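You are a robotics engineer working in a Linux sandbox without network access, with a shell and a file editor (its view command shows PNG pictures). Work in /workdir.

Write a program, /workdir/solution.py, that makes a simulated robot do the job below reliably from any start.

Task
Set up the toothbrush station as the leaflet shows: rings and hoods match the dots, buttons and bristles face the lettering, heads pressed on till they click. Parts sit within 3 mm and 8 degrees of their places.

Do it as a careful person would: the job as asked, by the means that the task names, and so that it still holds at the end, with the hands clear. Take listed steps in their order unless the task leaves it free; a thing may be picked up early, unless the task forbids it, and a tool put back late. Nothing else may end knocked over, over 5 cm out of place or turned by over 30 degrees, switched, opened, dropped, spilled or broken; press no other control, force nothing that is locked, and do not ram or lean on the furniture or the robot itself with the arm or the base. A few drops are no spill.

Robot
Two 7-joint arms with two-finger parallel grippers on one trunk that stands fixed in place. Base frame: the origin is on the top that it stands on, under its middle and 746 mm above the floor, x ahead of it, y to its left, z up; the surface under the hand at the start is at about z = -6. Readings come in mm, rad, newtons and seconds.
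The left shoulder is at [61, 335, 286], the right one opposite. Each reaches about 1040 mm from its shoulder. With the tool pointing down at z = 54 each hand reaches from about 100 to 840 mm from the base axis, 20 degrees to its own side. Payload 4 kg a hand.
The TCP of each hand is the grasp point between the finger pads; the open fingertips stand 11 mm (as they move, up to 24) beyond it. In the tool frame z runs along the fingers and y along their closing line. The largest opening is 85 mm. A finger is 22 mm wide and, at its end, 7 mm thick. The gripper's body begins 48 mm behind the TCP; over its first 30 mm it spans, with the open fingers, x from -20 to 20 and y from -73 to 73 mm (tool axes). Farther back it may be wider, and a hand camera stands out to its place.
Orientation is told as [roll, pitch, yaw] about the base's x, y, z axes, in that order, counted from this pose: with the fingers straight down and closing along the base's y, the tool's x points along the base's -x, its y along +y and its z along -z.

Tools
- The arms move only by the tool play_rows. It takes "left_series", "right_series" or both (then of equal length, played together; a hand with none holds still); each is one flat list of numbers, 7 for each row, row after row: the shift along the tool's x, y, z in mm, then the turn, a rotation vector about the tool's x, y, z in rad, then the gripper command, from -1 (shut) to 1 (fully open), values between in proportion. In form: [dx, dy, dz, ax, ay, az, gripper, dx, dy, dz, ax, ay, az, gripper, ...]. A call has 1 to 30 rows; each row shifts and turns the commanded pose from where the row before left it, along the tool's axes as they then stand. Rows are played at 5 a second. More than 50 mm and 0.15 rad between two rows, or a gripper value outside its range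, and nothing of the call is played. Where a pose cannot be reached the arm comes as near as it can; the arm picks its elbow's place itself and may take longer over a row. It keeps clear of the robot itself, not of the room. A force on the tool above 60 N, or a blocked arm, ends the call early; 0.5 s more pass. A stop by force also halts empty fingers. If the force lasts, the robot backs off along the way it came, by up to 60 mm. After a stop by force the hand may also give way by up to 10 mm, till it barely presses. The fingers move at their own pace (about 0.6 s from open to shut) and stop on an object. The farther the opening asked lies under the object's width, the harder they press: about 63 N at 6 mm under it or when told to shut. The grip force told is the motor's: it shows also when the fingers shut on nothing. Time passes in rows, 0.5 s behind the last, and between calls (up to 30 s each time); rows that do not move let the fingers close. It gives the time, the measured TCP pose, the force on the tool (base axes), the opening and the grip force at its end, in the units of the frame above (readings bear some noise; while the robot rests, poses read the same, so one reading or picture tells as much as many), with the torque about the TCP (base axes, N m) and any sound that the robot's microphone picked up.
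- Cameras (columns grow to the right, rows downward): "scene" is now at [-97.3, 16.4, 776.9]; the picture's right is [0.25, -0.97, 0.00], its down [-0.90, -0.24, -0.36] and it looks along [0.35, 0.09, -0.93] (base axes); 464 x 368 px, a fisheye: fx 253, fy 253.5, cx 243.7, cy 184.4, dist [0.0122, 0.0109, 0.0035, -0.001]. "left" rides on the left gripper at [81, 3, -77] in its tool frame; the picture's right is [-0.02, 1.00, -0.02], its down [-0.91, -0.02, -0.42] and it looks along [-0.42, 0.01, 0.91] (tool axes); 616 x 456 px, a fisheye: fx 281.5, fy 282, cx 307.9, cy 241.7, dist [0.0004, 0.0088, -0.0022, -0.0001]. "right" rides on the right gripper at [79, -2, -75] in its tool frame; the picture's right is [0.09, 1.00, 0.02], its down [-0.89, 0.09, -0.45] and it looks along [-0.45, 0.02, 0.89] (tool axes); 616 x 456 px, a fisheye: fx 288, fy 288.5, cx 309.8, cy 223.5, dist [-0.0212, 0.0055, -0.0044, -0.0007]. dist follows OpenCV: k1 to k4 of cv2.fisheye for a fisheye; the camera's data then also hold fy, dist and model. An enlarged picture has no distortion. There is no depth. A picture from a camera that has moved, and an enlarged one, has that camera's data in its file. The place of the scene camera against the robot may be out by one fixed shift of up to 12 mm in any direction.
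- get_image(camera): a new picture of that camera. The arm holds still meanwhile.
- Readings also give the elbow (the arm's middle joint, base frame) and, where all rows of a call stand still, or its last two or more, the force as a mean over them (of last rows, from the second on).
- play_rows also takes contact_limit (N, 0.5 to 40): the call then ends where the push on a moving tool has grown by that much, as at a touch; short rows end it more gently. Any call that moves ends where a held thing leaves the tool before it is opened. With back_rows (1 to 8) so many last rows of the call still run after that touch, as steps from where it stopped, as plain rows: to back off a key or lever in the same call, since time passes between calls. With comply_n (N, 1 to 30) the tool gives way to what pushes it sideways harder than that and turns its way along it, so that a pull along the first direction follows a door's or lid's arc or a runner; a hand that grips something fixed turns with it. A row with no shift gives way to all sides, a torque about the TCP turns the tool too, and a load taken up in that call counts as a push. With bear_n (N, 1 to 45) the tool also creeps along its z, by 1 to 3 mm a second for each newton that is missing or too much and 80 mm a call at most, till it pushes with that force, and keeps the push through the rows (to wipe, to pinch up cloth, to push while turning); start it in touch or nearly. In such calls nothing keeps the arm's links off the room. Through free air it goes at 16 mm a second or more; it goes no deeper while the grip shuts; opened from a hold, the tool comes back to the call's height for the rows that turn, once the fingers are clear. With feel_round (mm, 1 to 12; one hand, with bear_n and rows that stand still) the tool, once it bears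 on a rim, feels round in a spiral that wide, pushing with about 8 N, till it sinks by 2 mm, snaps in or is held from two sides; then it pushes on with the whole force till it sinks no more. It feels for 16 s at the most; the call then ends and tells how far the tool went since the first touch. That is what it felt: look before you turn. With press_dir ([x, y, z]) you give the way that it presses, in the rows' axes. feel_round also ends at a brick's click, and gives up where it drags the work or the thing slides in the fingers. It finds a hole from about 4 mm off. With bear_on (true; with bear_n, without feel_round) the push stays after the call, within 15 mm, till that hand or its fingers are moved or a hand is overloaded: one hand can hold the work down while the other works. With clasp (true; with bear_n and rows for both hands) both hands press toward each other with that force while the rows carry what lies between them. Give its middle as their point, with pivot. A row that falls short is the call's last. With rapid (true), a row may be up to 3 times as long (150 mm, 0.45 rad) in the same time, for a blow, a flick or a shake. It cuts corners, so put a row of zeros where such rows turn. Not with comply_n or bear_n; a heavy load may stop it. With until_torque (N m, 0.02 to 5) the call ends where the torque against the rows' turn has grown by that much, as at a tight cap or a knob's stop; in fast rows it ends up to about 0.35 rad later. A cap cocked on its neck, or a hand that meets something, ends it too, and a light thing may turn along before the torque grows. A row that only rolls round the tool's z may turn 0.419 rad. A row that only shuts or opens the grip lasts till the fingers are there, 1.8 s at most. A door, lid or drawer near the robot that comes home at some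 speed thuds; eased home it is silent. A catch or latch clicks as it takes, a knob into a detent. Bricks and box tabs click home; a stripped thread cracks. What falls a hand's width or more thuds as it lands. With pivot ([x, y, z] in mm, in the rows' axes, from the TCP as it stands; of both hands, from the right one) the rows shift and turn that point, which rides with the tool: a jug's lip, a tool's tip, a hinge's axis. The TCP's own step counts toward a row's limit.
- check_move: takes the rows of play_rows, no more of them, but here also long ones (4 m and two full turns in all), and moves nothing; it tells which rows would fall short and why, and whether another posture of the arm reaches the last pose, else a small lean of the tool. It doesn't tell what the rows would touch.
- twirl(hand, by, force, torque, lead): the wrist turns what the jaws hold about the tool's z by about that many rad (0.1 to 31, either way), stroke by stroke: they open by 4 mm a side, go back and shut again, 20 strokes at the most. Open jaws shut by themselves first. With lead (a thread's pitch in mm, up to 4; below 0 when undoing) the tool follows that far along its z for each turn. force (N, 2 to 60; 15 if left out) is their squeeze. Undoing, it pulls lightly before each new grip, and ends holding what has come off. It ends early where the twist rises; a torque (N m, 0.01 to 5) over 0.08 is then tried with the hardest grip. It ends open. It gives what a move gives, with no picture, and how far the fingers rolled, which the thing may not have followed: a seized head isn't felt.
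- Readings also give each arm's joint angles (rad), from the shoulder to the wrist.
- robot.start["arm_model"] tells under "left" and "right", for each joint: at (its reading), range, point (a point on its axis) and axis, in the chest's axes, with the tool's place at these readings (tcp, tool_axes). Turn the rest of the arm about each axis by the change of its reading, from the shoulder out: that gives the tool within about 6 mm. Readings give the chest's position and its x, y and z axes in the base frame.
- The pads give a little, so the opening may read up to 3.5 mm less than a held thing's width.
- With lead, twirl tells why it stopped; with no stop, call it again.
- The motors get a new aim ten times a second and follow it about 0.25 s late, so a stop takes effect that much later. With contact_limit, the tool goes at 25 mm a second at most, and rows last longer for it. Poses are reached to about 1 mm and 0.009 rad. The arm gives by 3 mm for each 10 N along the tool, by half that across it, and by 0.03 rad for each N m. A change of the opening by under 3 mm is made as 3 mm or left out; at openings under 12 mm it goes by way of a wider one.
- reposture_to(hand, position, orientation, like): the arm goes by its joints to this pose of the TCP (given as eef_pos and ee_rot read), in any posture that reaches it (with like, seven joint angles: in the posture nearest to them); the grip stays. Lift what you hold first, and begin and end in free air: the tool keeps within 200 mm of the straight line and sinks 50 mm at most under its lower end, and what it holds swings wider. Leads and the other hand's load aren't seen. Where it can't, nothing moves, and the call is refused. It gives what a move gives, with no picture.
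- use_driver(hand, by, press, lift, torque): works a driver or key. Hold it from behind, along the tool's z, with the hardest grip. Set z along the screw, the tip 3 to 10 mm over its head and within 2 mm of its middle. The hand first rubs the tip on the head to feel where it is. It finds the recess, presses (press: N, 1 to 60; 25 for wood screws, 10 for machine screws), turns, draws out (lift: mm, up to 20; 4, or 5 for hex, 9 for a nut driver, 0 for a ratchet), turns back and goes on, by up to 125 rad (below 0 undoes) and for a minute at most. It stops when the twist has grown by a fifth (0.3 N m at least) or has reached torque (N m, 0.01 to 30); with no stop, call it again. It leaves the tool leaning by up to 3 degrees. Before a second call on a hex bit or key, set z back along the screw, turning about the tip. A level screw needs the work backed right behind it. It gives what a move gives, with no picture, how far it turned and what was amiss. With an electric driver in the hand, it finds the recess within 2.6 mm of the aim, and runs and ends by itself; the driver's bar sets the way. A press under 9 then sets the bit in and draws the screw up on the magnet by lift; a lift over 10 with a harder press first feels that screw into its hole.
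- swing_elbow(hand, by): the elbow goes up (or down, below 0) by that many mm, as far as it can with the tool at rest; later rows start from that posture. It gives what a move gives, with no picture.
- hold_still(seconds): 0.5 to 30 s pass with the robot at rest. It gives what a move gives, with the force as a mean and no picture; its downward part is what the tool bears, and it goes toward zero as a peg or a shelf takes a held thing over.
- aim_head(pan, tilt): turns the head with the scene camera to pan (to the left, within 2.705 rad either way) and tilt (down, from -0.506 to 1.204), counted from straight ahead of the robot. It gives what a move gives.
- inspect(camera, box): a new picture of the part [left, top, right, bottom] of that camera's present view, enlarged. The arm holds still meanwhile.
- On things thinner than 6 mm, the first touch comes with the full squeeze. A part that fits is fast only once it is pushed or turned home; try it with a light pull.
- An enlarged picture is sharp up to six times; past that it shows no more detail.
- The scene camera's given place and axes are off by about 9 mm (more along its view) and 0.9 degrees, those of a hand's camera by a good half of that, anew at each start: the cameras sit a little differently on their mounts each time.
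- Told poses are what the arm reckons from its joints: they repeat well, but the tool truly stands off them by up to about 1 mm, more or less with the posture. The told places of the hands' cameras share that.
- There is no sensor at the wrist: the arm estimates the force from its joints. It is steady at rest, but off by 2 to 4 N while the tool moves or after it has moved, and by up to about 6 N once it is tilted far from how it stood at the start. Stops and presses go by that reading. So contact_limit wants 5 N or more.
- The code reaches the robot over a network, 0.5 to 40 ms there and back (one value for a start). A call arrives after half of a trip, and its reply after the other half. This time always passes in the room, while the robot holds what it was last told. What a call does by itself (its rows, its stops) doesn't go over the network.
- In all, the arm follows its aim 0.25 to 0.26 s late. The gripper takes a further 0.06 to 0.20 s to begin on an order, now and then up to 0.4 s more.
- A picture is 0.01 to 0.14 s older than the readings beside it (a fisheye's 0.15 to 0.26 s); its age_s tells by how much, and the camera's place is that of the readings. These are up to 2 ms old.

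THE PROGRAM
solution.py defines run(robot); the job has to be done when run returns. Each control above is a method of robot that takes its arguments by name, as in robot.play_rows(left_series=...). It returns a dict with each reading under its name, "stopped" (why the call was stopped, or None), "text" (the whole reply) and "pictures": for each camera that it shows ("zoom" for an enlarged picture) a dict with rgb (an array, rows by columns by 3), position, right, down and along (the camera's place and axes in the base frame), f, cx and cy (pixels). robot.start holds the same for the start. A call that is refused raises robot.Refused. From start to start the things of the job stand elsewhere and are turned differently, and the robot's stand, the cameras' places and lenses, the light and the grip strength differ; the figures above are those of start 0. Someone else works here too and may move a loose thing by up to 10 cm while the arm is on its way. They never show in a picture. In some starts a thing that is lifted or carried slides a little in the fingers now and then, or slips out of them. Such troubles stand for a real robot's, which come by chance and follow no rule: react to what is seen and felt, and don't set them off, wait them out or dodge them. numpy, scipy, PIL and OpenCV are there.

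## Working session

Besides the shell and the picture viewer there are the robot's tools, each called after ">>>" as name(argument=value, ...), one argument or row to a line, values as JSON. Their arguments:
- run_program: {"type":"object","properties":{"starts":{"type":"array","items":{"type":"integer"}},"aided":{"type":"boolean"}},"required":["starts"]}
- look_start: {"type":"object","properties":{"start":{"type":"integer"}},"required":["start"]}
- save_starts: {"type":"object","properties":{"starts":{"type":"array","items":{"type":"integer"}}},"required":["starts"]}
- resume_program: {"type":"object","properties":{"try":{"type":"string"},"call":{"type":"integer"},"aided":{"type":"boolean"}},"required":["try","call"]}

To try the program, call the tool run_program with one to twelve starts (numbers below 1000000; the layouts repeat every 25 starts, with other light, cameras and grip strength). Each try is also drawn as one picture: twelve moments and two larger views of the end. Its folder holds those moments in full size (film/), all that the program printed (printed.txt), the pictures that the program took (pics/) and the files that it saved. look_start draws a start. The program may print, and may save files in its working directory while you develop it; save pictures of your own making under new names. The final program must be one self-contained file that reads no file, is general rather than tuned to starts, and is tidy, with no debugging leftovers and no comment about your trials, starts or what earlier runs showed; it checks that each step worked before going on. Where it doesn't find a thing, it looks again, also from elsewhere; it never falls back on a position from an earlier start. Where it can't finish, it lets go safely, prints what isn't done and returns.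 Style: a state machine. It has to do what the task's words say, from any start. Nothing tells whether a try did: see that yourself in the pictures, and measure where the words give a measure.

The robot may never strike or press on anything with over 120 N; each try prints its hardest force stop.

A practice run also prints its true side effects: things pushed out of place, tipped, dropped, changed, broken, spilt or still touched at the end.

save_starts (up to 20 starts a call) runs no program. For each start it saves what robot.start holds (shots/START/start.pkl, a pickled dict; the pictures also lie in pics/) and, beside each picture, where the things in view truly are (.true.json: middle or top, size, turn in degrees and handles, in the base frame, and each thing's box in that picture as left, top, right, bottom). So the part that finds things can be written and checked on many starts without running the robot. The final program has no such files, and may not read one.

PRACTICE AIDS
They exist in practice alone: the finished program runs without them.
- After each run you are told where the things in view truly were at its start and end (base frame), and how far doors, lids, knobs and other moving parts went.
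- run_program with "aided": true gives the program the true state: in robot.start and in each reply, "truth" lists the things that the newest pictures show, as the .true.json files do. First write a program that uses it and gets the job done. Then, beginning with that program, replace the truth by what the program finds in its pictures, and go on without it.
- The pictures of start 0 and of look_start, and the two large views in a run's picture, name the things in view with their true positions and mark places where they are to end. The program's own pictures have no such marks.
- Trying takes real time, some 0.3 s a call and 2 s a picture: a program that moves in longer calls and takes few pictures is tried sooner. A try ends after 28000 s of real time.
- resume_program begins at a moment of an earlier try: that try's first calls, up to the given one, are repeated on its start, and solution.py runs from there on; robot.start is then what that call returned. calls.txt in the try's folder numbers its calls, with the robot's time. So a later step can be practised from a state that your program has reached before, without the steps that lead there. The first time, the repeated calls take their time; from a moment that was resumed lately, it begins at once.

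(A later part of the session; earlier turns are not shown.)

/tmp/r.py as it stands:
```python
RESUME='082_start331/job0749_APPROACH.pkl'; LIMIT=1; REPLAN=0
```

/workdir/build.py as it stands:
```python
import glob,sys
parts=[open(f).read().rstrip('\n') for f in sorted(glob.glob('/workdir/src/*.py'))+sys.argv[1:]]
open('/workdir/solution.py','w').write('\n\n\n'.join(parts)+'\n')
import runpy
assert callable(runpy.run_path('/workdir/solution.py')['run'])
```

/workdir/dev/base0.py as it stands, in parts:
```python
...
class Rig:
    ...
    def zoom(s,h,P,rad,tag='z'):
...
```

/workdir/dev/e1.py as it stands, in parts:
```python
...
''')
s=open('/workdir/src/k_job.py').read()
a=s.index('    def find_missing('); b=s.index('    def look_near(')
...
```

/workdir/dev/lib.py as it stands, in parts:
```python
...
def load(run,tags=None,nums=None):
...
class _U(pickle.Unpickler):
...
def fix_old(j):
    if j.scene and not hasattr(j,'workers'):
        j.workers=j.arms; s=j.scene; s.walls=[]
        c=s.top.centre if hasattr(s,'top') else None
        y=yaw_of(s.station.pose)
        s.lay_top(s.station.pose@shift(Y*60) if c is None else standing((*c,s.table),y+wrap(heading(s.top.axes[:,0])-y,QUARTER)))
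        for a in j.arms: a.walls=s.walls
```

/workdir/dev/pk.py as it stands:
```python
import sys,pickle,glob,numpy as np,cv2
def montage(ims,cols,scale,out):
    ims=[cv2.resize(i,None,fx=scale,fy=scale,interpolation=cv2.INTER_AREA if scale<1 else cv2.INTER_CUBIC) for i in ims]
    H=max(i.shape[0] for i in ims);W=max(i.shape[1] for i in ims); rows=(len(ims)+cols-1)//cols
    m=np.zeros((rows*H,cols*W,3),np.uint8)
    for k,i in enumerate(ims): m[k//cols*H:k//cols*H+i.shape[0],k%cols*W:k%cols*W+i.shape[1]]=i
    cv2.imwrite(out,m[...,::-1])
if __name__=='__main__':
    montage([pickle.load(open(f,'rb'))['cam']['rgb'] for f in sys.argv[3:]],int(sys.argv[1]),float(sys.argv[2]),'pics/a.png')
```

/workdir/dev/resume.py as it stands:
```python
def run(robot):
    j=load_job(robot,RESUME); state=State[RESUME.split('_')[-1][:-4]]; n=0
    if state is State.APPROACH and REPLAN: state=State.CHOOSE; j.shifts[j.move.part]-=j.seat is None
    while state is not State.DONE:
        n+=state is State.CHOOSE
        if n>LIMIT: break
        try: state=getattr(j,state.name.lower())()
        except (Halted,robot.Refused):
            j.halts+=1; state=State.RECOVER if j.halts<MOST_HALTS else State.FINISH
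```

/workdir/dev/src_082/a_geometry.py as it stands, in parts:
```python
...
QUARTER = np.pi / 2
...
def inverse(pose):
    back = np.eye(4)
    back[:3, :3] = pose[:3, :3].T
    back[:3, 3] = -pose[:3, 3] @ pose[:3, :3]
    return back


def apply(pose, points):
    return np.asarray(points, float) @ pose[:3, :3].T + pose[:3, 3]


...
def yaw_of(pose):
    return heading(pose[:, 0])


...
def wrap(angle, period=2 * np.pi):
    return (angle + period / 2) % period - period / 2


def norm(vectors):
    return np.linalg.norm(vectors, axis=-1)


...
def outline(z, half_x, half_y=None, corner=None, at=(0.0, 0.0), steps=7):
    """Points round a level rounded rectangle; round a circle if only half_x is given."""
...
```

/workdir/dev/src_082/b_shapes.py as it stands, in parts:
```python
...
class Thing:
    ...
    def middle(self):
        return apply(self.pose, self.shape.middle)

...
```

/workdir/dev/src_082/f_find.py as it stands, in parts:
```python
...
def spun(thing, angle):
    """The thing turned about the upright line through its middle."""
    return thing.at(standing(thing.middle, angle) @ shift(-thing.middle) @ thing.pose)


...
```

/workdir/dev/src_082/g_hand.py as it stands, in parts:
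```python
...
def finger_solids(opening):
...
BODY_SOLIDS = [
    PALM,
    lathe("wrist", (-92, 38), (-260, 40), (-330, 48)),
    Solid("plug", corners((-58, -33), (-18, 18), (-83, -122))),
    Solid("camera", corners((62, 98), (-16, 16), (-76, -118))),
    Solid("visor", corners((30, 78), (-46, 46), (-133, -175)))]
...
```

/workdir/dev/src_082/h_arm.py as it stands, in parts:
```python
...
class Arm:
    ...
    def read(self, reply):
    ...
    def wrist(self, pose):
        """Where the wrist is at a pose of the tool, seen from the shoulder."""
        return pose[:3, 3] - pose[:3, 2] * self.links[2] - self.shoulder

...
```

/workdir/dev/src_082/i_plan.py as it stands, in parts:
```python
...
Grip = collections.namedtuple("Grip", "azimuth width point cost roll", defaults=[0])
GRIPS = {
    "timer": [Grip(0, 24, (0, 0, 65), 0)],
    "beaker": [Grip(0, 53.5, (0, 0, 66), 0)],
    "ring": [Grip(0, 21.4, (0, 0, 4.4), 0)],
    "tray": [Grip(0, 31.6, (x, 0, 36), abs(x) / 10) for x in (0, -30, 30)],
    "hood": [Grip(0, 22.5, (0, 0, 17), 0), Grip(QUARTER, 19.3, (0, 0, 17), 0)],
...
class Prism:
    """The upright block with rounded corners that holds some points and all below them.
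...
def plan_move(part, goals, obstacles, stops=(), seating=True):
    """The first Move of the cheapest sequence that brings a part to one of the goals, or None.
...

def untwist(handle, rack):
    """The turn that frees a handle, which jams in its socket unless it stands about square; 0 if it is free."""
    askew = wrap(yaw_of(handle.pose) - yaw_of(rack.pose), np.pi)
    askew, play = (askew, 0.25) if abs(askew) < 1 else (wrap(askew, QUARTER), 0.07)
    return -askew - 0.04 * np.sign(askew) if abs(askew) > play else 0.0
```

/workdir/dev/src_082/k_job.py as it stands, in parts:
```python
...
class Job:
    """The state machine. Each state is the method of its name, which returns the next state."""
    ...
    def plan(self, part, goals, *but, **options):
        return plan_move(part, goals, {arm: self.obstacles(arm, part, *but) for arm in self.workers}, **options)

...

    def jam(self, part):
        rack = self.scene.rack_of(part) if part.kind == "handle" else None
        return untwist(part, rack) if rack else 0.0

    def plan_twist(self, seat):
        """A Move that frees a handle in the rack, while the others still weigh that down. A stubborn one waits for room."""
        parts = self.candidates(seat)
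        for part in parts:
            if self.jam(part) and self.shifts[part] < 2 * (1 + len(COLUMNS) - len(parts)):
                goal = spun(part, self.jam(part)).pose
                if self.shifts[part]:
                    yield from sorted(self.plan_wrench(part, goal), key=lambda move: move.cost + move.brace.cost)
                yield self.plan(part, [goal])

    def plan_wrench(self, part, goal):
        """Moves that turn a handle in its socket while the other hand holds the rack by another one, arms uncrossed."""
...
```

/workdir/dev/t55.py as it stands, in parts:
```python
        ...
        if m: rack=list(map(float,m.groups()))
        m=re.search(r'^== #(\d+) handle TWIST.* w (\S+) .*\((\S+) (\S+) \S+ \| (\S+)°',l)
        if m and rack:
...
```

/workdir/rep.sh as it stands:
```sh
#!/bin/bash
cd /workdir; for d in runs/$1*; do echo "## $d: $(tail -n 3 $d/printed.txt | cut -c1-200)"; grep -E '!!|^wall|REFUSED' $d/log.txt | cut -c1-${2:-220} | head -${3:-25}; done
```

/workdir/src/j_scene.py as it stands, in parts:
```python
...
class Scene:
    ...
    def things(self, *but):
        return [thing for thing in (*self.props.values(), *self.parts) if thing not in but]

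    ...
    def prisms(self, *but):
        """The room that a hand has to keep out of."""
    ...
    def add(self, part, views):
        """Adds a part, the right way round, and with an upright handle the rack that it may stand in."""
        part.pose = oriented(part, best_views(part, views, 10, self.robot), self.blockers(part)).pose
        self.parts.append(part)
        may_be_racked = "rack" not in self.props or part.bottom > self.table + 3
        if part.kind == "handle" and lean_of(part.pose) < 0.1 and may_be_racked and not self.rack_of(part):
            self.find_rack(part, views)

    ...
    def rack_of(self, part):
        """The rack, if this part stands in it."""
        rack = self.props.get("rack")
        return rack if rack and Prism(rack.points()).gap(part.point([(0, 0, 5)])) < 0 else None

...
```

```bash
cd /workdir && cp -r src /tmp/src_083 && cp -r src dev/src_083 && cat > dev/w1.py <<'EOF'
exec(open('/workdir/dev/lib.py').read())
import re,copy
GRIPS["rack"]=[Grip(azimuth, 60, (x, 0, 12), 1) for x in (58, 80, 100) for azimuth in (0, np.pi)]
def room(move):
    return [Prism(apply(pose, solid.points), 12) for pose in (move.pick, move.goal @ move.grasp) for solid in BODY_SOLIDS + finger_solids(move.opening)]
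def span(move): return np.linspace(0, move.arm.wrist(move.pick), 40)[:, :2] + move.arm.shoulder[:2]
def new(self, part, goal, both):
    scene=self.scene
    holds=[other for other in scene.things(part) if other.kind in ("rack","handle") and scene.rack_of(other)]
    for arm, helper in itertools.permutations(self.workers, 2):
        move = plan_move(part, [goal], {arm: scene.prisms(part) + scene.walls})
        for other in holds if move else ():
            pairs=[(move, plan_move(other, [other.pose], {helper: scene.prisms(other) + scene.walls + room(move)}))]
            if both:
                b=plan_move(other, [other.pose], {helper: scene.prisms(other) + scene.walls + [Prism(outline(800,45,at=part.middle))]})
                if b: pairs.append((plan_move(part, [goal], {arm: scene.prisms(part) + scene.walls+room(b)}),b))
            for m,b in pairs:
                if m and b and norm(span(m)[:,None]-span(b)).min()>110: yield m._replace(brace=b)
seen=set(); tot=collections.Counter()
for d in sorted(glob.glob('/workdir/runs/0[6-8]*_start*'),reverse=True):
    run=d.split('/')[-1]; L=int(run.split('start')[1])%25
    if L in seen or not os.path.exists(d+'/log.txt') or L%2!=int(sys.argv[1]): continue
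    ns=[int(x) for x in re.findall(r'^== #(\d+) handle TWIST',open(d+'/log.txt').read(),re.M)]
    if not ns: continue
    try: j=_U(open(f'{d}/job{ns[0]:04d}_APPROACH.pkl','rb')).load(); fix_old(j)
    except Exception as e: print(run,e); continue
    seen.add(L); rack=j.scene.props['rack']; out=[]
    allp=list(j.scene.parts)
    for p in [p for p in allp if j.jam(p)]:
        j.scene.parts=allp
        g=spun(p,j.jam(p)).pose; r=[]
        f=lambda ms:(lambda l:'%s%s%.0f'%(l[0].arm.name[0],l[0].brace.part.kind[0].upper(),l[0].cost+l[0].brace.cost) if l else '--')(sorted(ms,key=lambda m:m.cost+m.brace.cost))
        r+=[f(j.plan_wrench(p,g)),f(new(j,p,g,0)),f(new(j,p,g,1))]
        j.scene.parts=[q for q in allp if q is p or q.kind!='handle']
        r+=[f(new(j,p,g,0)),f(new(j,p,g,1))]
        for i,x in enumerate(r): tot[i]+=x!='--'
        tot['n']+=1
        out.append('x%+.0f:'%apply(inverse(rack.pose),p.middle)[0]+','.join(r))
    print('L%d'%L,run,np.round(rack.middle[:2]),round(np.degrees(yaw_of(rack.pose))),len(j.workers),' '.join(out),flush=True)
print(tot)
EOF
(timeout 500 python dev/w1.py 0 > /tmp/w0.txt 2>&1 &  timeout 500 python dev/w1.py 1 > /tmp/w1.txt 2>&1; wait); cat /tmp/w0.txt /tmp/w1.txt
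```

```text
L12 084_start387 [260. 409.] -70 2 x-87:lH22,lH22,lH22,--,-- x+87:rH22,rH22,rH22,rR26,rR26 x-28:lH27,lH27,lH27,--,--
L10 082_start335 [192. 214.] 93 2 x-87:rH21,rH21,rH21,--,-- x+86:--,--,--,lR21,lR20 x-28:--,--,rH22,--,--
L8 082_start333 [292. 337.] 74 2 x-78:rH18,rH18,rH18,rR19,rR19 x+79:lH18,lH18,lH18,lR18,lR18 x+26:lH22,lH22,lH20,--,--
L6 082_start331 [192. 251.] -111 2 x-80:lH21,lH21,lH21,lR19,lR19 x+79:rH23,rH23,rH22,--,--
L4 082_start329 [111. 143.] 99 2 x-80:--,--,rH28,--,-- x+27:--,--,--,--,--
L0 082_start325 [190. 274.] 78 2 x+86:lH25,lH25,lH25,lR20,lR19 x+29:lH32,lH32,lH32,--,lR27 x-86:rH20,rH20,rH20,--,--
L24 082_start324 [294. 411.] 84 2 x-26:rH27,rH27,rH27,rR21,rR21 x-78:rH19,rH19,rH19,rR18,rR18 x+78:lH19,lH19,lH19,lR19,lR18
L22 081_start322 [236. 582.] 131 2 x-86:--,--,--,--,-- x+29:--,--,--,--,-- x-29:--,--,--,--,--
L20 081_start320 [257. 298.] 97 2 x-83:rH19,rH19,rH19,--,-- x+83:lH24,lH24,lH24,lR21,lR18 x+27:--,--,lH33,--,lR26
L18 072_start218 [104. 135.] 91 2 x-80:rH44,lH30,lH30,--,-- x+27:--,--,--,--,-- x-27:--,--,--,--,--
L16 072_start216 [299. 492.] -99 2 x-80:lH20,lH20,lH20,lR19,lR19 x+80:rH20,rH20,rH20,rR20,rR20 x-27:lH22,lH22,lH22,lR23,lR19 x+27:rH29,--,--,--,lR25
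L14 071_start214 [292. 359.] -65 2 x-81:lH23,lH23,lH23,lR20,lR20 x+80:rH21,rH21,rH21,--,-- x-27:lH22,lH22,lH22,lR32,lR23
L2 071_start202 [288. 210.] -102 2 x-27:lH19,lH19,lH19,lR26,lR22 x+81:rH21,rH21,rH20,rR20,rR20
Counter({'n': 37, 2: 29, 0: 27, 1: 26, 4: 20, 3: 17})
L5 082_start330 [272. 366.] -82 2 x-26:--,--,--,--,lR27 x-79:lH22,lH22,lH22,lR20,lR19 x+27:--,--,rH27,--,rR31
L3 082_start328 [256. 270.] -100 2 x-78:lH20,lH20,lH20,lR21,lR19 x+78:rH22,rH22,rH22,--,-- x+26:--,--,rH26,--,--
L1 081_start326 [309. 176.] -98 2 x-28:lH24,lH24,lH24,--,lR23
L21 081_start321 [330. 399.] -98 2 x-87:lH19,lH19,lH19,lR18,lR18 x+29:rH32,rH32,rH25,rR21,rR21 x+87:rH19,rH19,rH19,rR20,rR20 x-29:lH23,lH23,lH23,lR27,lR25
L19 081_start319 [246. 263.] 108 2 x-80:--,--,rH29,--,-- x+79:--,--,lR36,--,lR22 x+26:--,--,lR34,--,--
L13 081_start313 [408. 413.] -137 2 x-27:lH30,lH30,lH30,lR29,lR29 x-80:lH20,lH20,lH20,lR21,lR20
L17 072_start217 [242. 301.] -104 2 x-81:lH24,lH24,lH24,lR19,lR17 x+27:--,--,rH23,rR30,rR30 x-27:lH23,lH23,lH23,--,lR24 x+81:rH21,rH21,rH21,rR19,rR19
L15 072_start215 [202. 267.] 106 2 x+83:--,--,--,lR21,lR21 x-28:--,--,--,--,lR32 x+28:--,--,lH30,--,--
L11 071_start211 [217. 359.] -97 2 x-84:lH24,lH24,lH24,lR21,lR19 x-28:lH28,lH28,lH28,--,lR28 x+85:rH20,rH20,rH20,--,--
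L7 070_start207 [194. 275.] 81 2 x-28:--,--,rH27,--,-- x+27:lH33,lH33,lH33,--,-- x+82:lH25,lH25,lH25,lR19,lR17
L9 063_start109 [237. 373.] 104 2 x-85:rH26,rH26,rH23,--,-- x+28:lH27,lH27,lH27,--,lR28
Counter({'n': 31, 2: 28, 4: 22, 0: 20, 1: 20, 3: 14})
```

```bash
cd /workdir && python - <<'EOF'
import json,glob,numpy as np
P='runs/083_start337/pics/'
def J(n): return json.load(open(P+'%03d_zoom.json'%n))
ns=sorted(int(f.split('/')[-1].split('_')[0]) for f in glob.glob(P+'*zoom.json'))
print(J(561).keys())
pairs=[n for n in ns if n+1 in ns and 320<n<1480]
last=0; line=[]
for n in pairs:
    p=np.array(J(n)['position'])
    if n-last>12 and line: print(' '.join(line)); line=[]
    c=min([(230,492),(249,437),(270,383),(290,328)],key=lambda c:abs(np.hypot(*(p[:2]-c))-81)+ (0 if c==(249,437) else 4))
    line.append('%d:(%.0f,%.0f,%.0f)%+.0f'%(n,*p,np.degrees(np.arctan2(*(p[:2]-(249,437))[::-1]))) if not line else '%+.0f'%np.degrees(np.arctan2(*(p[:2]-(249,437))[::-1]))); last=n
print(' '.join(line))
EOF
cat > /tmp/tw.py <<'EOF'
import re,glob,numpy as np
rows=[]
for f in sorted(glob.glob('/workdir/runs/0[5-8]*/log.txt')):
    run=f.split('/')[-2]
    if int(run[:3])<57: continue
    rack=None; cur=None
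    for l in open(f):
        m=re.match(r' \* rack \(.*\| (-?[\d.]+)°',l)
        if m:
            rack=float(m[1])
            if cur: cur['st']+=1
        m=re.match(r'== #(\d+) handle (TWIST|WRENCH).*grasp \[.* ([\d.]+) *\] \((\S+) (\S+) \S+ \| (-?[\d.]+)°',l)
        if m and rack is not None: cur=dict(run=run,n=m[1],k=m[2],z=float(m[3]),a0=(float(m[6])-rack+90)%180-90,st=-1,did=0)
        if cur and l.startswith(('>> TWIST','>> WRENCH')): cur['did']=1
        m=re.match(r" \* examine \[\('\(.*?\| (-?[\d.]+)°",l)
        if m and cur:
            cur['a1']=(float(m[1])-rack+90)%180-90
            if cur['did']: rows.append(cur)
            cur=None
for k in('TWIST','WRENCH'):
  for lo in range(10,90,5):
    r=[x for x in rows if x['k']==k and lo<=abs(x['a0'])<lo+5]
    bad=[x for x in r if 14.4<abs(x['a1'])<86]
    if r: print(k,lo,len(r),'stages %.1f'%np.mean([x['st'] for x in r]),'bad',[(x['run'].replace('_start',':'),round(x['a0']),round(x['a1']),x['st'],round(x['z'])) for x in bad])
EOF
python /tmp/tw.py
```

```text
dict_keys(['position', 'right', 'down', 'along', 'f', 'cx', 'cy', 'age_s'])
326:(212,573,202)+105 +112
381:(367,296,214)-50 -46 -46 -45 -44 -44 -42 -42 -42 -42 -41 -41
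561:(262,518,225)+81 +91 +94 +98 +106 +110
646:(346,403,202)-19 -12 -7 -0 +3 +6 +7 +15 +16 +18 +19 +27
761:(261,407,214)-69 -68 -82
789:(222,355,213)-108 -100 -96 -89 -88
864:(364,409,154)-14 -6 -2 +5 +7 +8 +10 +11 +12 +19 +21 +23
1032:(261,417,214)-58 -58 -75
1059:(327,423,225)-10 -2 -0 +3 +5 +10 +12 +14 +17 +18 +25 +27
1183:(254,518,225)+86 +93 +98 +99 +106 +109 +112 +113 +120
1280:(256,484,210)+81 +81 -71
1306:(364,423,129)-7 -0 +5 +7 +12 +13 +15 +16 +17 +19 +22 +28
1421:(324,436,214)-0
1471:(162,464,239)+162 +162
TWIST 10 4 stages 2.0 bad []
TWIST 15 19 stages 2.0 bad []
TWIST 20 2 stages 2.0 bad []
TWIST 25 18 stages 2.7 bad []
TWIST 30 49 stages 3.0 bad []
TWIST 45 3 stages 5.3 bad [('084:337', -48, -57, 6, 147)]
TWIST 50 14 stages 4.2 bad [('057:46', 55, 57, 3, 136), ('059:101', -55, -56, 3, 132), ('067:121', 55, 60, 2, 136), ('071:202', -51, -50, 12, 114), ('081:326', -54, -56, 2, 132), ('084:362', -54, -55, 2, 136)]
TWIST 55 22 stages 4.5 bad [('059:101', -56, -54, 3, 132), ('081:319', -59, 77, 3, 126), ('081:326', -56, -54, 2, 132), ('082:325', -58, -81, 3, 131), ('084:337', -56, -56, 12, 136)]
TWIST 60 6 stages 4.3 bad []
TWIST 65 3 stages 2.0 bad [('063:106', -66, -59, 2, 112), ('071:214', 66, -82, 2, 127)]
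TWIST 70 3 stages 2.0 bad [('071:215', 72, -84, 2, 143)]
TWIST 75 40 stages 1.9 bad [('059:103', -78, -79, 1, 110), ('059:103', -77, -78, 2, 110), ('059:103', -78, -78, 1, 110), ('059:103', -78, 86, 1, 108), ('066:119', -76, 85, 1, 134), ('067:121', 77, 84, 12, 122), ('081:319', 77, -79, 2, 112)]
TWIST 80 14 stages 1.0 bad [('066:119', 85, 81, 1, 124)]
TWIST 85 6 stages 1.0 bad []
WRENCH 50 3 stages 0.0 bad []
WRENCH 55 4 stages 0.0 bad [('067:121', 60, 77, 0, 122)]
WRENCH 70 1 stages 0.0 bad []
WRENCH 75 1 stages 0.0 bad [('059:103', -79, 79, 0, 110)]
WRENCH 80 3 stages 0.0 bad [('066:119', 81, -84, 0, 135)]
```

```bash
cd /workdir && python - <<'EOF'
def sub(p,a,b):
    s=open(p).read(); assert s.count(a)==1,(p,a); open(p,'w').write(s.replace(a,b))
sub('src/i_plan.py','''def untwist(handle, rack):
    """The turn that frees a handle, which jams in its socket unless it stands about square; 0 if it is free."""
    askew = wrap(yaw_of(handle.pose) - yaw_of(rack.pose), np.pi)
    askew, play = (askew, 0.25) if abs(askew) < 1 else (wrap(askew, QUARTER), 0.07)
''','''def untwist(handle, rack, shortest):
    """The turn that frees a handle, which jams in its socket unless it stands about square; 0 if it is free.

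    Crossways it has little play. So it is rather turned somewhat farther, unless the shortest turn is asked for."""
    askew = wrap(yaw_of(handle.pose) - yaw_of(rack.pose), np.pi)
    askew, play = (askew, 0.25) if abs(askew) < (0.7 if shortest else 1) else (askew - QUARTER * np.sign(askew), 0.07)
''')
sub('src/k_job.py','''    def jam(self, part):
        rack = self.scene.rack_of(part) if part.kind == "handle" else None
        return untwist(part, rack) if rack else 0.0
''','''    def jam(self, part, shortest=False):
        rack = self.scene.rack_of(part) if part.kind == "handle" else None
        return untwist(part, rack, shortest) if rack else 0.0
''')
sub('src/k_job.py','''        """A Move that frees a handle in the rack, while the others still weigh that down. A stubborn one waits for room."""
''','''        """A Move that frees a handle in the rack, while the others still weigh that down.

        A stubborn one is tried with both hands, or else either way round by turns, and then waits for room."""
''')
sub('src/k_job.py','''                goal = spun(part, self.jam(part)).pose
                if self.shifts[part]:
                    yield from sorted(self.plan_wrench(part, goal), key=lambda move: move.cost + move.brace.cost)
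                yield self.plan(part, [goal])
''','''                if self.shifts[part]:
                    wrenches = self.plan_wrench(part, spun(part, self.jam(part)).pose)
                    yield from sorted(wrenches, key=lambda move: move.cost + move.brace.cost)
                yield self.plan(part, [spun(part, self.jam(part, self.shifts[part] % 2 == 1)).pose])
''')
EOF
grep -n "untwist\|self.jam" src/*.py
cat > dev/nowrench.py <<'EOF'
Job.plan_wrench=lambda self,part,goal: ()
EOF
cat dev/nofinal.py; echo "RESUME='084_start337/job0594_WRENCH.pkl'; LIMIT=6; REPLAN=1" > /tmp/r.py
sed -i 's/if state is State.APPROACH and REPLAN/if state in (State.APPROACH,State.WRENCH) and REPLAN/' dev/resume.py
python build.py /tmp/r.py dev/nowrench.py dev/resume.py dev/hook.py; rm -f log.txt
```

```text
src/i_plan.py:261:def untwist(handle, rack, shortest):
src/k_job.py:292:        return untwist(part, rack, shortest) if rack else 0.0
src/k_job.py:300:            if self.jam(part) and self.shifts[part] < 2 * (1 + len(COLUMNS) - len(parts)):
src/k_job.py:302:                    wrenches = self.plan_wrench(part, spun(part, self.jam(part)).pose)
src/k_job.py:304:                yield self.plan(part, [spun(part, self.jam(part, self.shifts[part] % 2 == 1)).pose])
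src/k_job.py:322:        yield from sorted(filter(None, moves), key=lambda move: (abs(self.jam(move.part)), move.cost))
_run9=run
def run(robot):
    _run9(robot); raise RuntimeError('practice build')
```

>>> resume_program(
  try="084_start337",
  call=594,
  aided=true,
)

```text
start 337: the program ran to its end; ended at 1169 s after 170 calls; force stops 0; side effects: none; picture: runs/085_start337/film.png
truly, at the start (base frame, mm): toothbrush handle middle [230.0, 492.0, 83.0], turned 90.0 degrees; red ring middle [568.0, -167.0, -2.0], turned 98.0 degrees; red hood middle [165.0, 16.0, 8.0], turned 50.0 degrees; toothbrush handle middle [250.0, 437.0, 83.0], turned 55.0 degrees; yellow ring middle [223.0, -312.0, -2.0], turned -38.0 degrees; yellow hood middle [488.0, -165.0, 8.0], turned 105.0 degrees; toothbrush handle middle [270.0, 383.0, 83.0], turned -63.0 degrees; green ring middle [176.0, -321.0, -2.0], turned -63.0 degrees; green hood middle [175.0, -222.0, 8.0], turned -167.0 degrees; toothbrush handle middle [290.0, 328.0, 83.0], turned 53.0 degrees; blue ring middle [409.0, 43.0, -2.0], turned 127.0 degrees; blue hood middle [155.0, -64.0, 8.0], turned -99.0 degrees; rinsing beaker middle [406.0, 374.0, 34.0], turned 20.0 degrees; rinsing beaker middle [503.0, 476.0, 34.0], turned 159.0 degrees; floss tray middle [518.0, -253.0, 11.0], turned -60.0 degrees; sand timer middle [137.0, 430.0, 31.0], turned -119.0 degrees
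truly, at the end (base frame, mm): toothbrush handle middle [326.0, 53.0, 89.0], turned -94.0 degrees; red ring middle [568.0, -167.0, -2.0], turned 98.0 degrees; red hood middle [165.0, 16.0, 8.0], turned 50.0 degrees; toothbrush handle middle [332.0, 156.0, 89.0], turned -94.0 degrees; yellow ring middle [223.0, -312.0, -2.0], turned -38.0 degrees; yellow hood middle [488.0, -165.0, 8.0], turned 105.0 degrees; toothbrush handle middle [330.0, 104.0, 89.0], turned -95.0 degrees; green ring middle [176.0, -321.0, -2.0], turned -63.0 degrees; green hood middle [175.0, -222.0, 8.0], turned -167.0 degrees; toothbrush handle middle [322.0, 0.0, 89.0], turned -94.0 degrees; blue ring middle [409.0, 43.0, -2.0], turned 127.0 degrees; blue hood middle [155.0, -64.0, 8.0], turned -99.0 degrees; rinsing beaker middle [289.0, -60.0, 46.0], turned -59.0 degrees; rinsing beaker middle [308.0, 221.0, 46.0], turned 126.0 degrees; floss tray middle [263.0, 115.0, 23.0], turned 86.0 degrees; sand timer middle [254.0, 8.0, 43.0], turned 146.0 degrees
```

```bash
cd /workdir && grep -n "^==\|\* examine\|\* rack\|^!!" runs/085_start337/log.txt | cut -c1-200 | head -30; python build.py; rm -f log.txt; cp solution.py dev/final_086.py; diff solution.py dev/final_083.py | grep -c '^[<>]'; python -c "import ast;ast.parse(open('solution.py').read())"
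```

```text
2:== #594 handle TWIST left cost 9.5 tilt 0.50 0.50 w 27.0 41 grasp [  0.    -6.14 120.27] (287.1 325.9 -0.3 | 57.0° lean 0.0°) cpu 3.2
27: * rack (254.4 409.3 -6.4 | -70.3° lean 0.0°) 
38: * rack (259.2 410.2 -6.4 | -73.0° lean 0.0°) 
49: * rack (250.9 406.9 -6.4 | -67.4° lean 0.0°) 
58: * rack (250.9 406.8 -6.4 | -67.6° lean 0.0°) 
110: * rack (250.9 406.7 -6.4 | -67.5° lean 0.0°) 
111: * examine [('(286.9 326.0 -0.4 | 22.9° lean 0.0°)', ' TRUTH-err [1.9 0.  0.2] -0.1° tilt 0')] rack (250.9 406.7 -6.4 | -67.5° lean 0.0°)
113:== #655 handle  left cost 10.4 tilt 0.00 0.00 w 27.0 41 grasp [  0.    -0.   121.83] (286.9 326.0 -0.4 | 22.9° lean 0.0°) cpu 1.8
164:== #680 handle  left cost 12.5 tilt 0.00 0.00 w 30.1 44 grasp [  0.    0.  121.6] (219.2 487.4 -0.3 | 113.9° lean 0.0°) cpu 1.4
216:== #706 handle  left cost 12.5 tilt 0.25 0.25 w 30.1 44 grasp [  3.11   0.   121.21] (261.9 380.2 -0.3 | -59.8° lean 0.0°) cpu 1.1
267:== #731 handle  left cost 11.8 tilt 0.25 0.25 w 30.1 44 grasp [  3.11   0.   121.21] (240.6 435.8 -0.1 | 23.8° lean 0.0°) cpu 0.6
22
```

```bash
cd /workdir && python build.py && rm -f log.txt && cmp solution.py dev/final_086.py && echo SAME; grep -n "open(\|pickle\|truth\|import " solution.py; ls runs | sed 's/.*start//' | sort -nu | awk '$1>335' | tr '\n' ' '
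```

```text
SAME
6:import collections
7:import contextlib
8:import copy
9:import enum
10:import functools
11:import itertools
13:import cv2
14:import numpy as np
15:from scipy.optimize import least_squares
16:from scipy.spatial import ConvexHull
17:from scipy.spatial.transform import Rotation
336 337 338 339 340 341 342 348 352 357 362 387 
```

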